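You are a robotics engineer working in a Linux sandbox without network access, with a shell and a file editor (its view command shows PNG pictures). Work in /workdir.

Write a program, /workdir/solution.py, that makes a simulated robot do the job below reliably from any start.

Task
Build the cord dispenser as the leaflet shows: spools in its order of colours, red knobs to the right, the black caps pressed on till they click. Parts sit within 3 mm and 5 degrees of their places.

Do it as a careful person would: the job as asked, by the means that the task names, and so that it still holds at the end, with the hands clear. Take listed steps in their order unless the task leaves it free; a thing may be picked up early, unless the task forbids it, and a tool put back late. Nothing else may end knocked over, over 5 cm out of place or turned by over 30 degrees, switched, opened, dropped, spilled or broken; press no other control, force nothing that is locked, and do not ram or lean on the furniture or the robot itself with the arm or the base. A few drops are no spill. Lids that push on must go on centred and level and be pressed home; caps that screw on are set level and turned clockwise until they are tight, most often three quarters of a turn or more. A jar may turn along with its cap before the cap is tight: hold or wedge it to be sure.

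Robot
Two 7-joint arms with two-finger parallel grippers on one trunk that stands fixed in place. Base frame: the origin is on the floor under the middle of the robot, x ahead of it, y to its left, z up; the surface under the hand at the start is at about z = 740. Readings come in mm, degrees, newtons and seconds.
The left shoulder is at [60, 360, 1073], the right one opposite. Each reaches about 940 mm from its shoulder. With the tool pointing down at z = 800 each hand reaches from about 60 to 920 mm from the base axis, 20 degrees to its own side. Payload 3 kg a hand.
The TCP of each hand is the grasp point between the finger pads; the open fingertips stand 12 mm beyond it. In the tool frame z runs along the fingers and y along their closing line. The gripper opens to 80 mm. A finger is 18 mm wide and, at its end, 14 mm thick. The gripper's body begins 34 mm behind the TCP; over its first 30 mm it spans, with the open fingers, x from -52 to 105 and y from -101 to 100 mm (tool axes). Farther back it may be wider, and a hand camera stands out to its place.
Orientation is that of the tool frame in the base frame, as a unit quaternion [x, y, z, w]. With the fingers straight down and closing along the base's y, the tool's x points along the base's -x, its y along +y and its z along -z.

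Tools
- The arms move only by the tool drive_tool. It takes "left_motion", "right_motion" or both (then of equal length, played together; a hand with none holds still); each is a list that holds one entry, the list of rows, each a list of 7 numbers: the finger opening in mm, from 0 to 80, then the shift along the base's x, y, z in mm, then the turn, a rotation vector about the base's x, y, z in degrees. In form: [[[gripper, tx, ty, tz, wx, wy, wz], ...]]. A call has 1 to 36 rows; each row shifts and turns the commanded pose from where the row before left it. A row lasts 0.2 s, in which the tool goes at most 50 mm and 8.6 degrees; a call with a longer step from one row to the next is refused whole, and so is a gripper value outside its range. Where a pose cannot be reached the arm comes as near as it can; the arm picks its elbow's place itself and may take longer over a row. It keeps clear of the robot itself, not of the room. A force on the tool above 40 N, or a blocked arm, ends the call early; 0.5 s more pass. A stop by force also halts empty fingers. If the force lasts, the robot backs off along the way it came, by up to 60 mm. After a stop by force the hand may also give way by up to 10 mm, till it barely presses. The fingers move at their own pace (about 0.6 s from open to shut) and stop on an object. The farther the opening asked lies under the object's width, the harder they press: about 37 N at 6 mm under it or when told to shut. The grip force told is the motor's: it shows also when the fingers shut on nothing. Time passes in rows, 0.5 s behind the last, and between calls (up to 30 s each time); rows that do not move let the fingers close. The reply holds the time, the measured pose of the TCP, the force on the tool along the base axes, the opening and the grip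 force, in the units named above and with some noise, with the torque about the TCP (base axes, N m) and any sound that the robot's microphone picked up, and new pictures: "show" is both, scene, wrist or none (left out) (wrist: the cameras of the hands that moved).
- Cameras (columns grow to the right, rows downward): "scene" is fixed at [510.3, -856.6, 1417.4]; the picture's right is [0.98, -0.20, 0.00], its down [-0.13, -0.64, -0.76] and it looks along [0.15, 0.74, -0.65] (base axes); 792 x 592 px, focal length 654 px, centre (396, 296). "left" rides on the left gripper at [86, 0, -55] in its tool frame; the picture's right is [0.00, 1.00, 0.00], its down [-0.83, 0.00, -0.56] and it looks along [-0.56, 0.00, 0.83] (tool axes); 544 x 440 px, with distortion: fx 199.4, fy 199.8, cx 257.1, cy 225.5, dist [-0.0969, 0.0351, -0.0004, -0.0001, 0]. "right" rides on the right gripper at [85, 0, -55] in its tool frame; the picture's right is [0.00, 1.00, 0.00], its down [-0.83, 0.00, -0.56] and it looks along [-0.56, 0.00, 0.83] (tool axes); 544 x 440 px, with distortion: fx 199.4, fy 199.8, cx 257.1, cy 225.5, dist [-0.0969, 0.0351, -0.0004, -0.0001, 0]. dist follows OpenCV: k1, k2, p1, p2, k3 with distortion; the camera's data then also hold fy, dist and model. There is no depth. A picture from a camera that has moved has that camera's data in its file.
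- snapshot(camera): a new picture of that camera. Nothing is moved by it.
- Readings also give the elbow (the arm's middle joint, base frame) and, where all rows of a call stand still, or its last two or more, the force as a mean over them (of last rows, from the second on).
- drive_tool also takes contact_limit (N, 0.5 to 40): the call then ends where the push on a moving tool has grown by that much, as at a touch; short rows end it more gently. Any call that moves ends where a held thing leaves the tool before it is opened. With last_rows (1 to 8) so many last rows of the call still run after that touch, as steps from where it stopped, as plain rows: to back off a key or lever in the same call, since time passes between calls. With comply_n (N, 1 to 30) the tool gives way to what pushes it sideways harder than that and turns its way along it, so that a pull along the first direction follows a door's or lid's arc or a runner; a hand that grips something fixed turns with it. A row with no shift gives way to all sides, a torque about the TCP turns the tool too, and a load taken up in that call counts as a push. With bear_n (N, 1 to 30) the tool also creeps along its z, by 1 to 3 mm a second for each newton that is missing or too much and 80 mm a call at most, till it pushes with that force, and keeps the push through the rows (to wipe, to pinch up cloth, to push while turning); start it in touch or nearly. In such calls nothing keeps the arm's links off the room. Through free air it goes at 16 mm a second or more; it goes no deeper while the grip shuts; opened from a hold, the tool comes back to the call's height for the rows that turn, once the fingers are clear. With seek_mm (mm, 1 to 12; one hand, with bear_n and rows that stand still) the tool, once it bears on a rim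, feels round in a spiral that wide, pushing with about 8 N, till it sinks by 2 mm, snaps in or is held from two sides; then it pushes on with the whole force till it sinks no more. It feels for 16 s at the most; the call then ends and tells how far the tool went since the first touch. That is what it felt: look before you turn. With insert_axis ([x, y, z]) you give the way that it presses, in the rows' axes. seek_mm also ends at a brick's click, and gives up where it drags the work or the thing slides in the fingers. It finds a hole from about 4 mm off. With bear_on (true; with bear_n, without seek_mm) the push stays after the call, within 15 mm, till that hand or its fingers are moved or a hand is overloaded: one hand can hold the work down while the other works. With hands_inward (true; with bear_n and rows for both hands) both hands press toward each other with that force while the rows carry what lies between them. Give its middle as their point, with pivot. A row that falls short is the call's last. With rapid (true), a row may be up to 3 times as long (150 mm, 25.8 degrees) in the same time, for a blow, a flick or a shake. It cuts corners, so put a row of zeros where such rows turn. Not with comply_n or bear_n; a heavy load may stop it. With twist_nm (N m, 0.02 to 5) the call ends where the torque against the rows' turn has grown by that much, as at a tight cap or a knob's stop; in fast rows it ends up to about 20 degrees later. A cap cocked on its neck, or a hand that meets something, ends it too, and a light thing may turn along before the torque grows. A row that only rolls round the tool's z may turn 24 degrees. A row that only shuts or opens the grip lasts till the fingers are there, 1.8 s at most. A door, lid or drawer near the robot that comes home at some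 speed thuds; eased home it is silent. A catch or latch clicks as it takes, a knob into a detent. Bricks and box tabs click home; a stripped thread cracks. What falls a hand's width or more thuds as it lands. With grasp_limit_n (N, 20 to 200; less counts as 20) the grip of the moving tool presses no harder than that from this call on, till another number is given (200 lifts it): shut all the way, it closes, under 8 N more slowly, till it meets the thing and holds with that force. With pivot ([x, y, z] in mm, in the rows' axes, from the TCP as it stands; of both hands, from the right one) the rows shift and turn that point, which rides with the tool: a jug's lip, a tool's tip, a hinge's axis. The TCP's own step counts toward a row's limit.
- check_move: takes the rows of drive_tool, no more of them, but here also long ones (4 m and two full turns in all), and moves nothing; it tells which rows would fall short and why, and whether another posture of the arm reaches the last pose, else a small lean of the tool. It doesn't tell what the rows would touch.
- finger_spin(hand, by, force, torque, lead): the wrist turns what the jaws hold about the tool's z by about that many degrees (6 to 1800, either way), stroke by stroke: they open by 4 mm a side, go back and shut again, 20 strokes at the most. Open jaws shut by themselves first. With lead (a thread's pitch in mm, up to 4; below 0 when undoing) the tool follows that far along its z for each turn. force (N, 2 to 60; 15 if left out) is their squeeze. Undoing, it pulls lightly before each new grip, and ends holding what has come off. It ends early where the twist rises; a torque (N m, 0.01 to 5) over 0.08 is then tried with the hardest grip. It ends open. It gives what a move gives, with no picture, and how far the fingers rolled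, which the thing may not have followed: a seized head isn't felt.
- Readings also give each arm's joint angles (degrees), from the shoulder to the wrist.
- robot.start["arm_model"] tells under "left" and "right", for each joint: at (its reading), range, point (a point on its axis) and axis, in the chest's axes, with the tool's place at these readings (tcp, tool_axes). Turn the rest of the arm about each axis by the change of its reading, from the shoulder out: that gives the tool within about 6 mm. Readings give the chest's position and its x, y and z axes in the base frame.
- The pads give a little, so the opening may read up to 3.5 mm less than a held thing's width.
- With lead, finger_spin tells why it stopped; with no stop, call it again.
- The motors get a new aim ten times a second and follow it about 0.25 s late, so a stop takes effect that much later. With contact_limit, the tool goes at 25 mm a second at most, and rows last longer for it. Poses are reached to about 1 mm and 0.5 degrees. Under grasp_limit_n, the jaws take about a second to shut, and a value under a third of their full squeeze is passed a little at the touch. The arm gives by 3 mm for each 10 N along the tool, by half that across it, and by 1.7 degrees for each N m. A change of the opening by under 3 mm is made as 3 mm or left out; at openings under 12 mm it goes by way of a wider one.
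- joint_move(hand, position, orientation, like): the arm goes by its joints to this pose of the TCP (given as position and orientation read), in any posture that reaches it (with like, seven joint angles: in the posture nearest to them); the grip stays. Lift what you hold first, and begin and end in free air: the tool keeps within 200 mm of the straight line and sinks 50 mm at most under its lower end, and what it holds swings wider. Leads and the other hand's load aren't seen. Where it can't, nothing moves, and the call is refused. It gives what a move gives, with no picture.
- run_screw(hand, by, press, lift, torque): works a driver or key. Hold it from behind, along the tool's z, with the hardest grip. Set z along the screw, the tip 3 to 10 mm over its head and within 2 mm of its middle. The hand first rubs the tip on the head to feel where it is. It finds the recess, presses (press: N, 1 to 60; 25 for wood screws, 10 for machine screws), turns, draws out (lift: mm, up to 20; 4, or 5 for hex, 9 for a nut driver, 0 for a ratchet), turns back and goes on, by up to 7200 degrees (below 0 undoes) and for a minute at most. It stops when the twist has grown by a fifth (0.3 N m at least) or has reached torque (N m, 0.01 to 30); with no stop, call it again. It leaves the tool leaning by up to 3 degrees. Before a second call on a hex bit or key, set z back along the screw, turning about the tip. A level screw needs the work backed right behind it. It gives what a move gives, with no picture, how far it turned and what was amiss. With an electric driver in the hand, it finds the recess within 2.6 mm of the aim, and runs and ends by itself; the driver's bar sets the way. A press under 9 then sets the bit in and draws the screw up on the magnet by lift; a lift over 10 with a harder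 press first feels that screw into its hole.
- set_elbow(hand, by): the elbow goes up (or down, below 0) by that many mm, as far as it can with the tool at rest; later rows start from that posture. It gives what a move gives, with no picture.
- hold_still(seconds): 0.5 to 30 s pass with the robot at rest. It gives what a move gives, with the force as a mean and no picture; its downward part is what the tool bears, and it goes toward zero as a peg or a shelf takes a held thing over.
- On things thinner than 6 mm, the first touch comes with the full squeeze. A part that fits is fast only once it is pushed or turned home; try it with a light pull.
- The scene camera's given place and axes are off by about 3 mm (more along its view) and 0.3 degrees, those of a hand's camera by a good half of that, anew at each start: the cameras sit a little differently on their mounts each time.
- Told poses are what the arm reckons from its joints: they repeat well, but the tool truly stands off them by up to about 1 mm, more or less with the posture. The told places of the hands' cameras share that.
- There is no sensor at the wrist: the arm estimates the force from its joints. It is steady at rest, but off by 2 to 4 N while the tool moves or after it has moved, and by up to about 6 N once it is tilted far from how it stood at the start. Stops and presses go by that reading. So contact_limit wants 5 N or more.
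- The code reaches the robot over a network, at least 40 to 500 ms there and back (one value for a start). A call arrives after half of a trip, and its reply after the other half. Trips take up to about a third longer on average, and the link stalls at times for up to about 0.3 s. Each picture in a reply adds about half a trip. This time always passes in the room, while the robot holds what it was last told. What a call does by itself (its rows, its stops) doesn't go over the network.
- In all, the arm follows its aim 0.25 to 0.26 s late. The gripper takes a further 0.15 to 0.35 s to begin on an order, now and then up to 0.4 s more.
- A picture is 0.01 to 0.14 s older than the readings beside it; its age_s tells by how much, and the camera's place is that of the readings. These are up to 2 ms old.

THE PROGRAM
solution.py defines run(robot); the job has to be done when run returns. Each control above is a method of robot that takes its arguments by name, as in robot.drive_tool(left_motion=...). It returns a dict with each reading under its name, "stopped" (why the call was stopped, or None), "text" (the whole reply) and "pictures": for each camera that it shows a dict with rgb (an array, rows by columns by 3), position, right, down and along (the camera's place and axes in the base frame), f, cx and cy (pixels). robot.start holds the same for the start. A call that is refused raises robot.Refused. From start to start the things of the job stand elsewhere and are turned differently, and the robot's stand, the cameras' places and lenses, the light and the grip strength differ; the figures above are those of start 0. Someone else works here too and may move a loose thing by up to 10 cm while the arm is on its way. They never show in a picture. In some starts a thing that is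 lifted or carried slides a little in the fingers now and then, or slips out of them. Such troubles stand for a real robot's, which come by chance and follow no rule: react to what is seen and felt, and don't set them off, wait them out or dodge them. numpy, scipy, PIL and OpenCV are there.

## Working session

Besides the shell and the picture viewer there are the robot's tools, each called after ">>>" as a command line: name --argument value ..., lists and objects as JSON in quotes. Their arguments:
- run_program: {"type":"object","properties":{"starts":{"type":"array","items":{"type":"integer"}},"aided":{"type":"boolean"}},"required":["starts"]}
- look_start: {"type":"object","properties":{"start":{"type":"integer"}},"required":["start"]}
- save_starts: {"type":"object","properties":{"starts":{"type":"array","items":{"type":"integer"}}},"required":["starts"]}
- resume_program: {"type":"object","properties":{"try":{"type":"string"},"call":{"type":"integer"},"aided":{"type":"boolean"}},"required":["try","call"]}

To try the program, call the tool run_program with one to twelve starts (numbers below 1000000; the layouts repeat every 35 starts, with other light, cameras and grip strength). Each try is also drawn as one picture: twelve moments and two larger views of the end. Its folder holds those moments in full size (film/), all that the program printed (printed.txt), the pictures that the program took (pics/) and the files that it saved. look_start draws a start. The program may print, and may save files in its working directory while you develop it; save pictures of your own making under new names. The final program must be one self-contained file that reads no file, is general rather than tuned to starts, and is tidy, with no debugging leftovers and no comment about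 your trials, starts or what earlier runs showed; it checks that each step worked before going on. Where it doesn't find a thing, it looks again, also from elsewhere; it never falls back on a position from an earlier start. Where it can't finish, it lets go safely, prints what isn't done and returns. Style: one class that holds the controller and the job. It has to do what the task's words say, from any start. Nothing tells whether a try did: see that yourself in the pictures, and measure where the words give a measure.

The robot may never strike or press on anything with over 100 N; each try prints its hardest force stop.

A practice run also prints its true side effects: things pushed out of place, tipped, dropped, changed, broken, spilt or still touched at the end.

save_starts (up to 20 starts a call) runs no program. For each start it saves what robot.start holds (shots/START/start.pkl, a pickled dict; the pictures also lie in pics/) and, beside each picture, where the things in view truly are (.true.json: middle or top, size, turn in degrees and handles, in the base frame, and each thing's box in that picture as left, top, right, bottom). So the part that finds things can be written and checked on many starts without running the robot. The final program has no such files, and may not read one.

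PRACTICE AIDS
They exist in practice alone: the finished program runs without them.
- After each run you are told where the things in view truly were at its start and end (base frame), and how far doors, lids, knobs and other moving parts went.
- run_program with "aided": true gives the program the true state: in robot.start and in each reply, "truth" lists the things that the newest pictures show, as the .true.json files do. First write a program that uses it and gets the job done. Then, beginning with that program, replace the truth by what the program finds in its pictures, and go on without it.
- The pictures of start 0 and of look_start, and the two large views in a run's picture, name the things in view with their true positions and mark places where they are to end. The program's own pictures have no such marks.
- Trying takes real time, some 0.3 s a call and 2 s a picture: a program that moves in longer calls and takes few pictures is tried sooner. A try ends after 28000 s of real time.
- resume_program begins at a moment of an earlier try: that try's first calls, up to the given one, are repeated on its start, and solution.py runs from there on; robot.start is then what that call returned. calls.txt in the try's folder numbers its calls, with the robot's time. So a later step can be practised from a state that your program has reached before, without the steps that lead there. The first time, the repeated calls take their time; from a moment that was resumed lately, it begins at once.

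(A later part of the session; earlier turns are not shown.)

```bash
cd /workdir; sed -n 420,820p dev/job.py
```

```text
            excess = rod.local[0] - KNOB_X
            if abs(excess) < leeway:
                return
            if excess > 6:
                plan = self.plan(rod, [rod.goal], ("right",))
                if not plan:
                    raise Setback("the knob cannot be gripped")
                self.back_plinth(rod)
                self.close_on(rod, plan, together=True)
                self.take(rod, plan)
                self.thread(rod, KNOB_X + excess)
            else:
                self.nudge(rod, ("right",))
            leeway += 0.3
        raise Setback("the rod does not stay in its place")

    def nudge(self, part, hands):
        """Slides a rod, or a spool on its rod, the last millimetres to its seat."""
        plan = self.plan(part, [], hands, tight=True)
        if not plan:
            raise Setback(f"no way to grip {part.name}")
        self.close_on(part, plan)
        self.settle(plan.hand, shifted(self.measured(plan.hand), (part.goal - part.pose)[:3]), speed=1)
        self.open_and_leave(plan.hand, plan.grasp.width)
        self.put_along(part, part.seat[0])

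    def finish(self):
        """Presses down a cheek that has ridden up, and moves back a spool that has been pushed along."""
        for leeway in (1.3, 1.6, 1.9, 2.2, 2.6):
            views = self.see_plinth("left", again=True)
            errors = [self.cheek_error(cheek, views) for cheek in self.cheeks]
            risen = [(cheek, error) for cheek, error in zip(self.cheeks, errors)
                     if error is not None and max(error[2], abs(error[4])) > leeway]
            astray = [spool for spool in self.spools.values() if abs(spool.local[0] - spool.seat[0]) > max(leeway, 2)]
            if risen:
                self.press_down(*risen[0])
            elif astray:
                self.nudge(max(astray, key=lambda spool: abs(spool.local[0] - spool.seat[0])), ("left",))
            else:
                return
        raise Setback("a cheek or a spool does not stay in its place")

    def press_down(self, cheek, error):
        hand = HANDS[cheek.seat[0] > 0]
        top = point_on(cheek.goal, (np.clip(8 * error[4], -20, 20), 0, CHEEK_HALF[2] + 12))
        above = pose_at(top + 15 * Z, self.plinth[3] + 180 * (hand == "right"))
        self.travel(hand, above, opening=0, rest=2)
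        self.correct(hand, above, 1.0)
        self.drive_on(hand, -20 * Z, speed=2, feel=14, rest=2)
        self.drive_on(hand, 30 * Z, speed=10)

    def set_cap(self, cap, rod):
        """Slips the cap on and presses it home between the fingers of both hands, so that the cheeks bear nothing."""
        cap.seat = pose_at((KNOB_X - ROD_TIP + CAP_DEPTH - 9, *rod.seat[1:3]))
        behind_knob, behind_cap = rod.seat[:3] + (9 + CLICK / 2) * X, cap.seat[:3] - (9 + CLICK / 2) * X
        if cap.clicked:
            return
        self.bring_plinth()
        self.see_plinth("left", again=True)
        if cap.local is None:
            self.fetch(cap, ("left",), [shifted(cap.seat, -2 * X), shifted(cap.seat, -20 * X)])
            self.arrive("left", lambda: shifted(self.holding_at(compose(self.plinth, shifted(cap.seat, -40 * X))), 35 * Z))
            self.put_finger("right", behind_knob)
            self.slip_on(cap)
            if not cap.clicked:
                self.put_finger("left", behind_cap)
        else:
            self.put_finger("left", behind_cap - CLICK * X)
            self.put_finger("right", behind_knob)
            self.drive_on("left", CLICK * axes_of(*self.plinth[3:])[:, 0], speed=2, rest=1)
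        self.press_home(cap)

    def finger_at(self, hand, place, gap=0.0):
        """The hand's pose at which the flat side of its shut fingers stands so far outside this place of the plinth's frame."""
        return compose(self.plinth, pose_at(np.add(place, ((9.2 + gap) * SIDES[hand], 0, 4))))

    def put_finger(self, hand, place):
        self.travel(hand, self.finger_at(hand, place, 12), together=True, opening=0)
        self.settle(hand, self.finger_at(hand, place, 5), speed=2.5)
        self.move(hand, self.finger_at(hand, place), speed=2.5, rest=1)

    def span(self, left):
        """How far along the plinth this point of the left hand is from the side of the right fingers."""
        points = point_on(self.measured("right"), (-9, 0, -4)), point_on(self.measured("left"), left)
        return np.subtract(*point_in(self.plinth, points))[0]

    def squeeze(self, cap, line, step):
        """Brings each hand so much nearer to the other, keeping them to their line, and tells whether they were stopped."""
        axis, clicks = axes_of(*self.plinth[3:])[:, 0], self.clicks
        drifts = {hand: (line[hand] - self.measured(hand))[:3] for hand in HANDS}
        common = sum(drifts.values()) @ axis / 2
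        try:
            return self.move_both({
                hand: shifted(self.aim[hand], 0.8 * (drift + (common - drift @ axis) * axis) - step * SIDES[hand] * axis)
                for hand, drift in drifts.items()}, speed=15, rest=2)
        finally:
            cap.clicked |= self.clicks > clicks

    def push(self):
        return max(abs(self.reading[hand + "_force"] @ axes_of(*self.plinth[3:])[:, 0]) for hand in HANDS)

    def slip_on(self, cap):
        """Slides the held cap over the rod's tip, as far as it readily goes, while the right fingers back the knob."""
        backing = self.measured("right")
        for step in AROUND:
            before, on = (self.holding_at(compose(self.plinth, shifted(cap.seat, [x, *2.2 * step])), self.aim["left"])
                          for x in (-16, 0))
            self.settle("left", before, speed=8)
            self.move("left", on, feel=9, rest=2)
            if self.span(self.load.held[:3]) < ROD_TIP + 18 - CAP_DEPTH + CLICK + 1:
                line = {"left": on, "right": backing}
                for _ in range(4):
                    if self.squeeze(cap, line, 2.5) or cap.clicked or self.push() > 11:
                        break
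                self.move_both({hand: self.measured(hand) for hand in HANDS}, speed=3, rest=1)
                return self.let_go(cap.goal, cap.seat)
            self.drive_on("left", before[:3] - on[:3], speed=4)
        raise Setback("the cap does not go over the rod's tip")

    def press_home(self, cap):
        """Presses cap and knob toward each other, a little harder each time, until the cap clicks. One that droops is lifted."""
        axis, line = axes_of(*self.plinth[3:])[:, 0], {hand: self.measured(hand) for hand in HANDS}
        length, lifts = ROD_TIP + 9 + 18 - CAP_DEPTH, 0
        missing = stopped = False
        for _ in range(18):
            if cap.clicked or missing or stopped:
                break
            stopped = self.squeeze(cap, line, 2.5 if self.push() < 29 else cap.last_push)
            excess = self.span((9, 0, -4)) - length
            missing = excess < -6
            if excess > 3 and self.push() > 5 and lifts < 4:
                line["left"], lifts = shifted(line["left"], Z), lifts + 1
        self.move_both({hand: shifted(line[hand], 8 * SIDES[hand] * axis) for hand in HANDS}, speed=4, rest=1)
        self.move_both({hand: shifted(self.aim[hand], 70 * Z) for hand in HANDS}, speed=20)
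        self.plinth_seen_by = None
        if not cap.clicked:
            cap.last_push = min(cap.last_push + 2.5, 13)
            if missing:
                cap.local, cap.lost = None, True
            raise Setback("the cap has not clicked")

    # ------------------------------------------------------ where things are

    def survey(self, attempt=0):
        """Looks over the whole table, each attempt from other places, and finds its edge, the boards and the plinth."""
        ahead, aside, heading = ((700, 0, 0), (660, 60, 15), (730, -60, -15))[attempt % 3]
        views = []
        for hand, y in (("right", -430), ("left", 130), ("right", -140)):
            views.append(self.look_from(hand, pose_at((ahead, y + aside, 970), heading, -12)))
        headings = np.arange(-150.0, -29.0, 2)
        rod_board = find_rectangles(views, ROD_BOARD_HALF, warmth, (BOARD_TOP, TABLE), headings)[0][0]
        boards = find_rectangles(views, SPOOL_BOARD_HALF, warmth, (BOARD_TOP, TABLE), headings, 12)
        spool_board = max(boards, key=lambda found: found[1] - (distance(found[0], rod_board) < 170))[0]
        if self.table is None:
            edge = find_table_edge(views)
            self.table = compose(edge, pose_at(point_in(edge, (rod_board + spool_board)[:3] / 2) * Y))
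        for old, new, kinds in ((self.rod_board, rod_board, (ROD, CHEEK)), (self.spool_board, spool_board, (SPOOL, CAP))):
            for part in self.parts:
                if part.kind in kinds and part.cradle is not None and distance(old, new) > 6:
                    part.cradle = None
        self.rod_board, self.spool_board = rod_board, spool_board
        self.seek_plinth(views)
        for part in self.standing():
            if part.local is None and (part.untouched or part.kind is not CHEEK):
                if all(distance(pose, part.pose) > 15 for pose in self.sightings(part, views)):
                    part.lost = True
        for part in self.parts:
            if part.lost and part.pose is not None and (part.untouched or part.kind is not CHEEK):
                self.place_roughly(part, views)
        return views

    def seek_plinth(self, views):
        pose, _ = find_rectangles(views, PLINTH_HALF, darkness, (PLINTH_TOP, TABLE + 2), np.arange(-150.0, -29.0, 2))[0]
        if self.plinth is None or distance(pose, self.plinth) > 14 or abs(pose[3] - self.plinth[3]) > 6:
            self.move_plinth(pose)
            self.plinth_seen_by = None

    def move_plinth(self, pose):
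        self.plinth = pose
        for part in self.parts:
            if part.seat is not None:
                part.goal = compose(pose, part.seat)
            if part.local is not None:
                part.pose = compose(pose, part.local)

    def see_plinth(self, hand, again=False):
        """Measures the plinth, and the spools on it, with this hand's camera. The first time, it measures the camera too."""
        if self.plinth_seen_by == hand and not again:
            return None
        first = hand not in self.calibrated and not self.load
        spread = [5, 5, 1, 3] + ([3, 3, 3, 0.25, 0.25, 0.25] if first else [0] * 6)
        slots = [np.sign(cheek.seat[0]) for cheek in self.cheeks if cheek.local is None]

        def model(numbers, view):
            outline = plinth_outline(pose_at(numbers[:3], numbers[3]), mounted(view, numbers[4:]), slots)
            return np.vstack([outline, pad_outline(view)]) if first else outline

        for attempt in range(5):
            if attempt > 1:
                self.survey(attempt)
            views = [self.screened(self.look_at(hand, self.plinth[:3], self.plinth[3] + 90 + SIDES[hand] * turn, 200 + 15 * attempt))
                     for turn in ((90, 45, 0) if first else (65, 0))]
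            for offsets in ([(0, 0, 0)], product((0, -11, 11), (0, -11, 11), (0, -5, 5))):
                numbers, score = best_of(fit(views, model, np.r_[self.plinth[:2] + (x, y), PLINTH_TOP, self.plinth[3] + turn, self.mount[hand]],
                                             spread) for x, y, turn in offsets)
                if score > 0.7:
                    break
            if score > 0.55:
                self.mount[hand], self.plinth_seen_by = numbers[4:], hand
                self.calibrated |= {hand} if first else set()
                self.move_plinth(pose_at(numbers[:3], numbers[3]))
                views = [mounted(view, self.mount[hand]) for view in views]
                self.check_spools(views)
                return views
            self.seek_plinth([mounted(views[-1], self.mount[hand])])
        raise Setback("the plinth is not to be found")

    def plinth_stays(self, view):
        slots = [np.sign(cheek.seat[0]) for cheek in self.cheeks if cheek.local is None]
        pose, score = fit([self.screened(view)], lambda pose, view: plinth_outline(pose, view, slots), self.plinth, [3, 3, 0, 2, 0, 0],
                          widths=(5, 3, 2))
        shift = np.cross((pose - self.plinth)[:3], unit(self.plinth[:3] - view.eye))
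        return score > 0.55 and np.linalg.norm(shift) < 1.8 and abs(pose[3] - self.plinth[3]) < 1.2

    def check_spools(self, views):
        """Sees whether the spools that were laid are still there, and where along their rows."""
        for spool in self.spools.values():
            if spool.local is None:
                continue
            shares = [coverage(self.screened(view, spool), spool.colour, spool.pose, 12, 13.9) for view in views]
            clear = [view for view, share in zip(views, shares) if share is not None]
            if clear and max(share or 0 for share in shares) < 0.3 and not self.has_rod(spool):
                spool.local, spool.lost = None, True
            elif clear:
                self.find_along(clear, spool, spool_outline, lambda view: chroma(view, spool.colour))

    def find_along(self, views, part, outline, channel):
        """Measures where along its row a spool or a knob lies, and tells how well that fits."""
        local, score = best_of(fit(views, lambda local, view: outline(compose(self.plinth, local), view),
                                   shifted(part.local, along * X), [4, 0.3, 0.3, 0, 0, 0], channel, swell=0.6)
                               for along in (0, -5, 5))
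        if score > 0.4:
            self.put_along(part, local[0])
        return score

    def put_along(self, part, x):
        part.local = np.r_[x, part.seat[1:]]
        part.pose, part.lost = compose(self.plinth, part.local), False

    def cheek_error(self, cheek, views):
        """The cheek's pose as seen from its goal; None if it is not near there."""
        pose, score = fit([self.screened(view, cheek) for view in views], cheek_outline, cheek.goal, [1.5, 1.5, 3, 1, 3, 0],
                          widths=(5, 3, 2))
        return relative(cheek.goal, pose) if score > 0.4 else None

    def cheek_stands(self, cheek, views):
        error = self.cheek_error(cheek, views)
        if error is not None and np.abs(error[:5]).max() < 2.2:
            return True
        cheek.local, cheek.lost = None, error is None
        cheek.pose = cheek.goal if error is None else compose(cheek.goal, error)
        return False

    def threaded(self, rod):
        return on_line(rod, rod.pose[:3])

    def strain(self, site):
        """By how much the arms would have to overreach if the plinth stood here."""
        return max(stretch("left", compose(site, pose_at((SPOOL_PITCH, ROW_Y, 20)))) - REACH + 8,
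                   stretch("right", compose(site, pose_at((-SLOT_X, 0, 25), 90, 8))) - REACH + 8, 0)

    def plinth_sites(self, cost):
        """The places, square to the table's edge, to which the plinth can be slid, in the order of their cost."""
        sites = [pose_at((*point_on(self.table, (x, y, 0))[:2], PLINTH_TOP), self.table[3] - 90)
                 for x in np.arange(PLINTH_HALF[1] + 14, 280, 6) for y in np.arange(-180, 180, 6)]
        others = self.obstacles(lambda part: part.local is not None, table=False, plinth=False)
        for site in sorted(sites, key=cost):
            if not any(overlap(boxes_at(self.plinth + (site - self.plinth) * share, PLINTH_SHAPE, margin), others)
                       for share, margin in ((1, 13), (0.75, 5), (0.5, 3), (0.25, 0))):
                yield site

    def plinth_site(self):
        """The nearest place at which the plinth is best reached."""
        return next(self.plinth_sites(lambda site: self.strain(site) + 0.03 * distance(site, self.plinth)), self.plinth)

    def lookalikes(self, part):
        """The poses of known parts that might be taken for this one: those of its colour, and for a cap the spools' shadows."""
        return [mate.pose for mate in self.standing(part) if mate.colour == part.colour or part.kind is CAP and mate.kind is SPOOL]

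    def sightings(self, part, views):
        """The poses at which these views suggest the part, the likeliest first."""
        known = self.lookalikes(part)
        if part.kind is CHEEK:
            found = [(compose(self.rod_board, holder), 0.3) for holder in HOLDERS]
            if part.lost and part.pose is not None:
                found += [(pose, 0.95 - score) for view in views
                          for pose, score in seek_cheeks([view], known, cheeks_by_holes(view), 2.5, 5) if score > 0.62]
        else:
            found = [(pose_at(place), abs(np.log(width / part.kind.blob)) + 0.15 * np.linalg.norm(unit(view.eye - place)[:2]))
                     for view in views for place, width in find_blobs(view, part.colour, TABLE + 24)
                     if 0.6 < width / part.kind.blob < 1.35 and 0 < point_in(self.table, place)[0] < 400]
        last = self.spool_board if part.pose is None and part.kind in (SPOOL, CAP) else part.pose
        poses = []
        for pose, _ in sorted(found, key=lambda item: item[1] + (0 if last is None else distance(item[0], last) / 600)):
            if all(distance(pose, taken) > 24 for taken in known + poses):
                poses.append(pose)
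        return poses

    def place_roughly(self, part, views):
        best = 0.3
        for guess in self.sightings(part, views)[:4]:
            pose, score = guess, 1.0
            if part.kind is not CHEEK:
                view = min(views, key=lambda view: distance(view.eye, guess) + 999 * ~in_sight(view, guess[:3]))
                pose, score = part.kind.measure([view], part, guess)
            if score > best:
                part.pose, part.lost, part.rough, best = pose, False, True, score
            if best > 0.7:
                break

    def locate(self, part):
        """Measures the part from close by: where it was last seen, else wherever a survey suggests it."""
        for attempt in range(4):
            guesses = self.sightings(part, self.survey(attempt - 1))[:3] if attempt else [part.pose] * (part.pose is not None)
            for guess in guesses:
                pose = self.examine(part, guess)
                if pose is not None:
                    moved = not attempt and not part.lost and distance(pose, part.pose) > 15
                    part.pose, part.lost, part.rough = pose, False, False
                    while overlap(boxes_at(pose, part.kind.shape, 4), boxes_at(self.leaflet, LEAFLET_SHAPE)):
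                        self.leaflet = shifted(self.leaflet, 2 * X)
                    if not moved:
                        return
                    break
            else:
                part.local, part.lost = None, True
        raise Setback(f"{part.name} is not to be found")

    def examine(self, part, guess):
        """The part's pose as measured from two sides; None if it is not near the guess."""
        usual = "left" if part.kind in (SPOOL, CAP) else "right"
        hand = min(HANDS, key=lambda hand: max(stretch(hand, pose_at(guess[:3])), REACH + 40) + 30 * (hand != usual))

        def look(turn, back=0):
            gap = 170 if part.kind in (CHEEK, ROD) else 140
            return self.screened(self.look_at(hand, guess[:3], bearing(hand, guess) + turn * SIDES[hand], gap + back), part)

        if part.kind is CHEEK:
            for back in (50, 0, 0) if part.lost else (0, 0):
                pose, score = measure_cheek([look(0, back), look(70, back)], guess, self.lookalikes(part))
                if score > 0.6 and distance(pose, guess) < 50 and not back:
                    return pose
                if score > 0.45:
                    guess = pose
                elif not back:
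                    break
            return None
        for _ in range(3):
            view = look(0)
            place = self.unclaimed_blob(view, part, guess)
            if place is None:
                return None
            near, guess = distance(place, guess) < 25, pose_at(place, *guess[3:])
            if near:
                break
        pose, score = part.kind.measure([view, look(70)], part, guess)
        if score < 0.42 or not TABLE < pose[2] < TABLE + 90:
            return None
        return self.facing_bore(hand, pose) if part.kind is CAP else pose

    def unclaimed_blob(self, view, part, guess):
        known = self.lookalikes(part)
        places = [place for place, width in find_blobs(view, part.colour, guess[2])
                  if 0.6 < width / part.kind.blob < 1.35 and distance(place, guess) < 160 and point_in(self.table, place)[0] > 0
                  and all(np.linalg.norm(np.cross(pose[:3] - place, unit(place - view.eye))) > 15 for pose in known)]
        return min(places, key=lambda place: distance(place, guess), default=None)

    def facing_bore(self, hand, cap):
        """The cap's pose with its x toward the bore, found by a look at one of its ends."""
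        heading = min((cap[3], cap[3] + 180), key=lambda heading: abs(wrist_turn(hand, pose_at(cap[:3], heading))))
        view = self.look_at(hand, cap[:3], heading, 140, 8)
        end = np.sign(point_in(cap, view.eye)[0])
        return cap if (hollowness(view, cap, end) > 0.27) == (end > 0) else compose(cap, pose_at((0, 0, 0), 180))

    # ------------------------------------------------------ gripping, carrying

    def obstacles(self, ignored=lambda part: False, table=True, plinth=True):
        """The boxes of all that is known to stand about."""
        things = [(self.spool_board, SPOOL_BOARD_SHAPE), (self.rod_board, ROD_BOARD_SHAPE),
                  (self.leaflet, LEAFLET_SHAPE), (self.plinth if plinth else None, PLINTH_SHAPE),
                  (self.table, VERGES),
                  (pose_at(TABLE * Z), [((0, 0, -100 if table else -3000), (2000, 2000, 100))]),
                  *((part.pose, part.kind.shape) for part in self.standing() if not ignored(part))]
        return np.vstack([boxes_at(pose, shape) for pose, shape in things if pose is not None])

    def standing(self, without=None):
        return [part for part in self.parts if not part.lost and part is not without and not (self.load and self.load.part is part)]

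    def screened(self, view, without=None):
        """The view, told which parts may hide something from it."""
        poses = [(part.pose, part.kind) for part in self.standing(without) if not part.rough]
```

```bash
cd /workdir; sed -n 820,1204p dev/job.py
```

```text
        poses = [(part.pose, part.kind) for part in self.standing(without) if not part.rough]
        if self.load:
            poses.append((compose(self.measured(self.load.hand), self.load.held), self.load.part.kind))
        view.blocks = [(compose(pose, pose_at(middle)), np.add(half, -1.5 if kind is SPOOL else 0.5))
                       for pose, kind in poses for middle, half in kind.shape if distance(pose, view.eye) < 350]
        return view

    def grips(self, part, start, hands, tight=False, hopeful=False):
        """The free ways to grip the part at start.

        Tight ones may brush what stands about; hopeful ones disregard what is only roughly known.
        """
        obstacles, grips = self.obstacles(lambda mate: mate is part or hopeful and mate.rough), []
        for (rank, hand), grasp in product(enumerate(hands), part.kind.grasps + part.kind.spare_grasps * tight):
            hold = best_hold(hand, part, [start], grasp.pose, grasp.width + FINGER_ROOM, obstacles, roll=9 + 16 * tight)
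            squeezed = tight and not hold and best_hold(hand, part, [start], grasp.pose, grasp.width + 2, obstacles, roll=25)
            if hold or squeezed:
                cost, pose = hold or squeezed
                grips.append(Record(cost=cost + grasp.penalty + 20 * rank + 25 * (not hold), hand=hand, grasp=grasp, start=start,
                                    pose=pose, opening=grasp.width + (FINGER_ROOM if hold else 6)))
        return sorted(grips, key=lambda grip: grip.cost)

    def best_grip(self, part, grips, goals):
        """The best of these grips with which the part can be brought to all the goals."""
        obstacles, least, best = self.obstacles(lambda mate: mate is part), np.inf, None
        for grip in grips:
            hold = grip.cost < least and best_hold(grip.hand, part, goals, grip.grasp.pose, grip.grasp.width + FINGER_ROOM,
                                                   obstacles, grip.pose)
            if hold and grip.cost + hold[0] < least:
                least, best = grip.cost + hold[0], grip
        return best

    def plan(self, part, goals, hands, start=None, **options):
        """The best grip that takes the part from start, or from where it lies, straight to the goals."""
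        grips = [grip for grip in self.grips(part, part.pose if start is None else start, hands, **options) if not grip.grasp.give]
        return self.best_grip(part, grips, goals) if goals else next(iter(grips), None)

    def stances(self, part, place, rests):
        return [pose_at((*place[:2], TABLE + height), self.table[3] + turn, pitch, roll)
                for height, pitch, roll in rests for turn in (0, 180, 90, -90)]

    def resting_places(self, part):
        """Free poses in which the part can be left to be gripped anew: empty cradles, then open places on the table."""
        cradles = [mate.cradle for mate in self.parts if mate.kind is part.kind and mate.cradle is not None]
        yield from sorted((cradle for cradle in cradles if all(distance(cradle, mate.pose) > 35 for mate in self.standing())),
                          key=lambda cradle: distance(cradle, part.pose))
        obstacles = self.obstacles(lambda mate: mate is part, table=False)
        places = [point_on(self.table, (x, y, 0)) for x in range(70, 330, 20) for y in range(-450, 451, 12)]
        places = [place for place in places if min(stretch(hand, pose_at(place)) for hand in HANDS) < REACH - 10]
        places.sort(key=lambda place: distance(place, part.pose) + distance(place, self.plinth))
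        for rest, margin in product(part.kind.rests, (45, 22)):
            offered = []
            for pose in (pose for place in places for pose in self.stances(part, place, [rest])):
                if not (any(old[3] == pose[3] and distance(old, pose) < 55 for old in offered)
                        or overlap(boxes_at(pose, part.kind.shape, margin), obstacles)):
                    offered.append(pose)
                    yield pose

    def relay(self, part, tight, useful):
        """Takes the part to a useful resting place, if it can."""
        grips = self.grips(part, part.pose, sorted(HANDS, key=lambda hand: stretch(hand, pose_at(part.pose[:3]))), tight)
        for rest in self.resting_places(part) if grips else ():
            grip = self.best_grip(part, grips, [rest])
            if grip and useful(settled(part, rest)):
                self.pick(part, grip)
                self.set_down(rest)
                return True
        return False

    def fetch(self, part, hands, seats, located=False):
        """Picks the part up so that it can go to these poses on the plinth; if need be, it first moves it or its neighbours."""
        def leads_on(rest):
            return self.plan(part, goals, hands, rest, tight=tight)

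        def turns_over(rest):
            grips = self.grips(part, rest, HANDS, tight=True)
            return any(self.best_grip(part, grips, [stance]) and leads_on(settled(part, stance))
                       for stance in self.stances(part, rest, part.kind.rests))

        for attempt in range(7):
            if attempt or not located:
                self.locate(part)
            goals = [compose(self.plinth, seat) for seat in seats]
            if not self.plan(part, goals, hands) and self.plan(part, goals, hands, hopeful=True):
                for mate in self.neighbours(part, 130):
                    if mate.rough:
                        self.locate(mate)
            for tight in (False, True):
                grip = self.plan(part, goals, hands, tight=tight)
                if grip:
                    self.pick(part, grip)
                    return grip.hand
                if self.relay(part, tight, leads_on):
                    break
            else:
                if not self.relay(part, True, turns_over):
                    self.make_room(part)
        raise Setback(f"no way to grip {part.name}")

    def neighbours(self, part, reach):
        return sorted((mate for mate in self.standing(part) if distance(mate.pose, part.pose) < reach),
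                      key=lambda mate: distance(mate.pose, part.pose))

    def make_room(self, part):
        """Gives the fingers room round a part: slides it clear, or moves a loose neighbour or else the plinth away."""
        if part.kind is CHEEK and self.slide_clear(part):
            return
        for mate in self.neighbours(part, 75):
            if mate.kind is SPOOL and not (mate.local is not None and self.has_rod(mate)) or mate.kind is CAP and mate.local is None:
                self.locate(mate)
                if self.relay(mate, True, lambda rest: distance(rest, part.pose) > 70):
                    return
        if self.cheeks[0].local is not None and part.pose[2] < PLINTH_TOP and distance(part.pose, self.plinth) < 220:
            away = shifted(self.plinth, 75 * unit((self.plinth - part.pose)[:3] * [1, 1, 0]))
            self.slide_plinth(next(self.plinth_sites(lambda site: distance(site, away)), self.plinth))
            self.locate(part)
            if self.relay(part, True, lambda rest: distance(rest, part.pose) > 70):
                return self.bring_plinth()
        raise Setback(f"no way to grip {part.name}")

    def slide_clear(self, cheek):
        """Presses the fingertips on a cheek that lies on its side, and slides it to an open place, if there is one."""
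        along, face, _ = axes_of(*cheek.pose[3:]).T
        heading, obstacles = np.degrees(np.arctan2(along[1], along[0])), self.obstacles(lambda mate: mate is cheek, table=False)
        options = []
        for length, way in product(range(30, 181, 15), range(0, 360, 10)) if abs(face[2]) > 0.8 else ():
            shift = length * axes_of(heading + way)[:, 0]
            end = pose_at((*(cheek.pose[:3] + shift)[:2], TABLE + CHEEK_HALF[1]), heading, 0, 90)
            if point_in(self.table, end[:3])[0] > 45 and not overlap(boxes_at(end, [((0, 0, 0), CHEEK_HALF + (5, 0, 22))]), obstacles):
                rubs = sum(overlap(boxes_at(shifted(cheek.pose, share * shift), CHEEK.shape, margin), obstacles)
                           for share, margin in product((0.2, 0.4, 0.6, 0.8), (-4, -1.5, 1)))
                options.append((length + 30 * rubs, shift, end))
        options.sort(key=lambda option: option[0])
        useful = (option for option in options if self.grips(cheek, option[2], HANDS, tight=True))
        for (_, shift, end), hand, pitch, turn in product(islice(useful, 30), reversed(HANDS), (0, -22, 22, -35, 35), range(0, 360, 45)):
            start = pose_at(cheek.pose[:3] + 20 * Z, heading + turn, pitch)
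            if all(stretch(hand, pose) < REACH and abs(wrist_turn(hand, pose)) < 150
                   and not overlap(boxes_at(pose, hand_shape(0)), obstacles)
                   for pose in (shifted(start, share * shift) for share in (0, 0.33, 0.67, 1))):
                self.travel(hand, shifted(start, 15 * Z), opening=0, rest=2)
                self.move(hand, shifted(start, -10 * Z), feel=7)
                self.drive({hand: self.rows(hand, [], rest=3) + self.rows(hand, [shifted(self.aim[hand], shift)], 6)}, bear_n=14)
                self.aim[hand], cheek.pose = self.measured(hand), end
                self.drive_on(hand, 45 * Z, speed=10)
                return True
        return False

    def close_on(self, part, plan, together=False):
        """Lowers the open fingers round the part and shuts them."""
        hand, width = plan.hand, plan.grasp.width
        rise = heights(boxes_at(plan.start, part.kind.shape))[1] + 18 - plan.pose[2]
        above = shifted(plan.pose, rise * way_out(plan.pose))
        self.travel(hand, above, together=together, opening=min(plan.opening + 6 * (part.kind is CHEEK), 80), rest=2)
        self.correct(hand, above, 1.0)
        if self.move(hand, plan.pose, feel=11, rest=2):
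            self.correct(hand, plan.pose, 1.2 if part.kind is SPOOL else 0.7)
        if distance(self.measured(hand), plan.pose) > 3.5 or not -3.5 - plan.grasp.give < self.grip(hand, 0) - width < 2.5:
            part.bad_grasps.append(plan.pose)
            self.open_and_leave(hand, width)
            raise Setback(f"the fingers did not get hold of {part.name}")

    def take(self, part, plan):
        """Notes how the part sits between the shut fingers."""
        held = compose(relative(self.measured(plan.hand), plan.pose) * [1, 0, 1, 0, 1, 0], inverse(plan.grasp.pose))
        width = self.reading[plan.hand + "_grip_width"] if plan.grasp.give else plan.grasp.width
        self.load = Record(hand=plan.hand, part=part, width=width, origin=plan.start, gripped=held, held=held)
        part.local, part.bad_grasps = None, []

    def pick(self, part, plan):
        self.close_on(part, plan)
        self.take(part, plan)
        if part.untouched and part.kind is not CHEEK and plan.start[2] > TABLE + 18:
            part.cradle = plan.start
        part.untouched = False
        self.drive_on(plan.hand, 24 * Z, speed=10)

    def note_slide(self, view):
        """Allows for it if a held cheek or rod has slid in the fingers; spools and caps are set by feel."""
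        if self.load and self.load.part.kind in (CHEEK, ROD):
            view.blocks = []
            held, score = measure_slide(view, self.load.part, self.load.gripped)
            if score > 0.55:
                self.load.held = held

    def holding_at(self, pose, near=None):
        """The hand's pose at which the held part has this pose: the best one, or the one most like near."""
        load = self.load
        best = near is None and best_hold(load.hand, load.part, [pose], inverse(load.held), load.width + FINGER_ROOM,
                                          self.obstacles(), self.aim[load.hand])
        if best:
            return best[1]
        options = [way[0] for way in holds(load.hand, load.part, [pose], inverse(load.held))]
        if not options:
            raise Setback(f"{load.part.name} cannot be taken there")
        return min(options, key=lambda hold: angle_between(hold, self.aim[load.hand] if near is None else near))

    def arrive(self, hand, where):
        """Takes the hand to where() near the plinth, and sees whether the plinth and the held part are still as they were."""
        self.see_plinth(hand)
        view = self.travel(hand, where(), show=True)
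        if not self.plinth_stays(view):
            self.see_plinth(hand, again=True)
            view = self.travel(hand, where(), show=True)
        self.note_slide(view)

    def set_down(self, pose):
        hand, kind = self.load.hand, self.load.part.kind
        self.note_slide(self.travel(hand, shifted(self.holding_at(pose), 40 * Z), show=kind in (CHEEK, ROD)))
        target = self.holding_at(pose)
        if kind is CHEEK and pose[2] > TABLE + 35 and abs(axes_of(*pose[3:])[2, 2]) > 0.9:
            self.ease_in(hand, target)
        else:
            self.settle(hand, shifted(target, 18 * Z), speed=8)
            self.move(hand, shifted(target, -Z), feel=8, rest=2)
        self.let_go(settled(self.load.part, pose))

    def let_go(self, pose, local=None):
        load, self.load = self.load, None
        load.part.pose, load.part.local, load.part.lost = pose, local, False
        self.open_and_leave(load.hand, load.width)

    def open_and_leave(self, hand, width):
        self.opening[hand] = width + FINGER_ROOM
        self.play(hand, self.rows(hand, [], rest=5) + self.rows(hand, [shifted(self.aim[hand], 42 * way_out(self.aim[hand]))], 10))

    def lose(self):
        """The held part is gone; it is to be sought under the hand, a little way back."""
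        load, self.load = self.load, None
        load.part.pose, load.part.lost = compose(self.measured(load.hand), load.held), True
        if load.part.kind is not ROD or not self.threaded(load.part):
            back = (load.origin - load.part.pose)[:2]
            load.part.pose[:3] = *load.part.pose[:2] + unit(back) * min(np.linalg.norm(back) / 3, 35), TABLE + 22

    # ---------------------------------------------------------------- looking

    def find_mount(self, hand):
        """A first measure of how the hand's camera sits, from its own finger pads."""
        picture = self.reading["pictures"][hand]
        self.gains[hand] = white_balance(picture)
        view = make_view(picture, self.reading[hand + "_position"], self.reading[hand + "_grip_width"], np.zeros(6))
        self.mount[hand] = best_of(fit([view], lambda mount, view: pad_outline(mounted(view, mount)), [0.8 * a, b, 0.6 * a, 0, 0, 0],
                                       [4, 4, 4, 0.1, 0.1, 0.2], widths=(5, 3, 2, 2)) for a, b in product((-3, 0, 3), repeat=2))[0]

    def view(self, hand):
        return make_view(self.reading["pictures"][hand], self.reading[hand + "_position"], self.reading[hand + "_grip_width"],
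                         self.mount[hand], self.gains[hand])

    def look_from(self, hand, pose):
        """A picture from this pose, or from as near it as the hand can safely go."""
        while stretch(hand, pose) > REACH - 6:
            pose = shifted(pose, 5 * unit(SHOULDERS[hand] - pose[:3]) * [1, 1, 0])
        while pose[2] < 1000 and not self.free(hand, [pose], 80):
            pose = shifted(pose, 8 * Z)
        return self.travel(hand, pose, opening=80, show=True)

    def look_at(self, hand, target, heading, gap, pitch=0.0):
        ahead = axes_of(heading, pitch) @ DOWN @ (CAMERA_PLACE + gap * CAMERA_AXES[:, 2])
        return self.look_from(hand, pose_at(target - ahead, heading, pitch))

    # ----------------------------------------------------------------- moving

    def measured(self, hand):
        axes = Rotation.from_quat(self.reading[hand + "_orientation"]).as_matrix() @ DOWN
        return pose_from(self.reading[hand + "_position"], axes, self.aim[hand][3])

    def rows(self, hand, poses, speed=40, spin=7.5, rest=0, start=None):
        """Rows that lead the hand through these poses, each with the pose at which it leaves the hand."""
        rows, last = [], self.aim[hand] if start is None else start
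        for pose in poses:
            pose = unwound(hand, last, pose)
            turn = max(abs(pose[3] - last[3]), angle_between(last, pose)) + np.abs(pose[4:] - last[4:]).max() / 2
            for step in blend(last, pose, int(max(distance(last, pose) / speed, turn / spin)) + 2)[1:]:
                twist = Rotation.from_matrix(axes_of(*step[3:]) @ axes_of(*last[3:]).T).as_rotvec()
                rows.append(([self.opening[hand], *(step - last)[:3], *np.degrees(twist)], step))
                last = step
        return rows + [([self.opening[hand], 0, 0, 0, 0, 0, 0], last)] * rest

    def drive(self, rows, **options):
        """Plays each hand's rows, and tells whether they were stopped."""
        try:
            self.reading = self.robot.drive_tool(
                **{hand + "_motion": [[[float(value) for value in row] for row, _ in own]] for hand, own in rows.items()}, **options)
        except self.robot.Refused as refusal:
            raise Setback(str(refusal))
        self.clicks += any(line.startswith("heard") and ("snap" in line or "click" in line) for line in self.reading["text"].splitlines())
        for hand, own in rows.items():
            self.aim[hand] = own[-1][1]
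            if self.reading["stopped"]:
                self.aim[hand] = self.measured(hand)
        if self.load and (self.reading[self.load.hand + "_grip_width"] < self.load.width - 5
                          or "left the tool" in (self.reading["stopped"] or "")):
            name = self.load.part.name
            self.lose()
            raise Setback(f"{name} slipped out of the fingers")
        return bool(self.reading["stopped"])

    def play(self, hand, rows, feel=None, show=False):
        """With feel, it goes slowly and gives False where it meets that many newtons; with show, it ends with a picture."""
        for first in range(0, len(rows), 36):
            options = {"contact_limit": feel} if feel else {"show": "wrist"} if show and first + 36 >= len(rows) else {}
            if self.drive({hand: rows[first:first + 36]}, **options):
                if feel:
                    return False
                raise Setback(f"the {hand} hand was stopped: {self.reading['stopped']}")
        return True

    def move(self, hand, *poses, speed=40, spin=7.5, rest=0, feel=None):
        return self.play(hand, self.rows(hand, poses, min(speed, 4) if feel else speed, spin, rest), feel)

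    def move_both(self, goals, speed, rest=0):
        """Moves the hands together, and tells whether they were stopped."""
        rows = {hand: self.rows(hand, [goals[hand]], speed) for hand in HANDS}
        count = max(map(len, rows.values())) + rest
        return self.drive({hand: own + self.rows(hand, [], rest=count - len(own), start=own[-1][1]) for hand, own in rows.items()})

    def drive_on(self, hand, shift, **options):
        return self.move(hand, shifted(self.aim[hand], shift), **options)

    def settle(self, hand, pose, **options):
        self.move(hand, pose, rest=2, **options)
        self.correct(hand, pose)

    def correct(self, hand, pose, leeway=0.5):
        """Brings the hand from near this pose to within leeway of it, if its joints allow."""
        if distance(self.aim[hand], pose) > 0.1:
            self.move(hand, pose, speed=8, rest=2)
        for _ in range(4):
            error = unwound(hand, self.aim[hand], pose) - self.measured(hand)
            if np.abs(error / [1, 1, 1, 0.7, 0.7, 0.7]).max() < leeway or np.abs(error).max() > 8:
                break
            self.move(hand, self.aim[hand] + 0.7 * error, speed=8, rest=2)
        if distance(self.measured(hand), pose) > 3 or angle_between(self.measured(hand), pose) > 3:
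            raise Setback(f"the {hand} hand does not reach its place")
        self.aim[hand] = (self.measured(hand) + unwound(hand, self.aim[hand], pose)) / 2

    def grip(self, hand, opening):
        self.opening[hand] = opening
        for _ in range(2):
            if not self.drive({hand: self.rows(hand, [], rest=5)}):
                break
        return self.reading[hand + "_grip_width"]

    def free(self, hand, poses, opening):
        """Whether the hand, and what it holds, keeps well clear of everything at these poses, even if that sinks in the fingers."""
        obstacles = np.vstack([self.obstacles(), boxes_at(pose_at((0, 0, TABLE)), [((0, 0, 0), (2000, 2000, 32))])])
        for pose in poses:
            boxes = [boxes_at(pose, hand_shape(opening), 8)]
            if self.load and self.load.hand == hand:
                held = compose(pose, self.load.held)
                boxes += [boxes_at(shifted(held, -sunk * Z), self.load.part.kind.shape, 8) for sunk in (0, 18)]
            if overlap(np.vstack(boxes), obstacles):
                return False
        return True

    def travel(self, hand, pose, together=False, opening=None, rest=0, show=False):
        """Goes up as far as needed, across and down to this pose. Unless the hands work together, the other makes way."""
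        start = self.aim[hand]
        pose = unwound(hand, start, pose)
        path = blend(start, pose, int(distance(start, pose) / 14 + abs(pose[3] - start[3]) / 8) + 2)
        gaps = path[:, :2] - self.aim[other(hand)][:2]
        if not together and ((np.linalg.norm(gaps, axis=1) < 270) | (SIDES[hand] * gaps[:, 1] > -150)).any():
            self.park(other(hand))
        loaded = self.load and self.load.hand == hand
        opening = self.opening[hand] if loaded or opening is None else opening
        for level in np.arange(min(start[2], pose[2], 1000), 1008, 8):
            path[:, 2] = np.linspace(max(start[2], level), max(pose[2], level), len(path))
            if self.free(hand, path, max(opening, self.opening[hand])):
                break
        rows = self.rows(hand, [path[0]], 20, rest=1) if path[0, 2] > start[2] + 1 else []
        self.opening[hand] = opening
        descends = path[-1, 2] > pose[2] + 1
        rows += self.rows(hand, [path[-1]], 28 if loaded else 40, 6 if loaded else 7.5, 2 * descends, rows[-1][1] if rows else None)
        rows += self.rows(hand, [pose], 12, rest=2 if show else rest, start=rows[-1][1])
        self.play(hand, rows, show=show)
        if (show or rest > 1) and (distance(self.measured(hand), pose) > 2 or angle_between(self.measured(hand), pose) > 1.5):
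            self.aim[hand] = self.measured(hand)
        return self.view(hand) if show else None

    def park(self, hand):
        if distance(self.aim[hand], PARKING[hand]) > 5:
            self.travel(hand, PARKING[hand], together=True, opening=80)


def run(robot):
    Assembler(robot).build()
```

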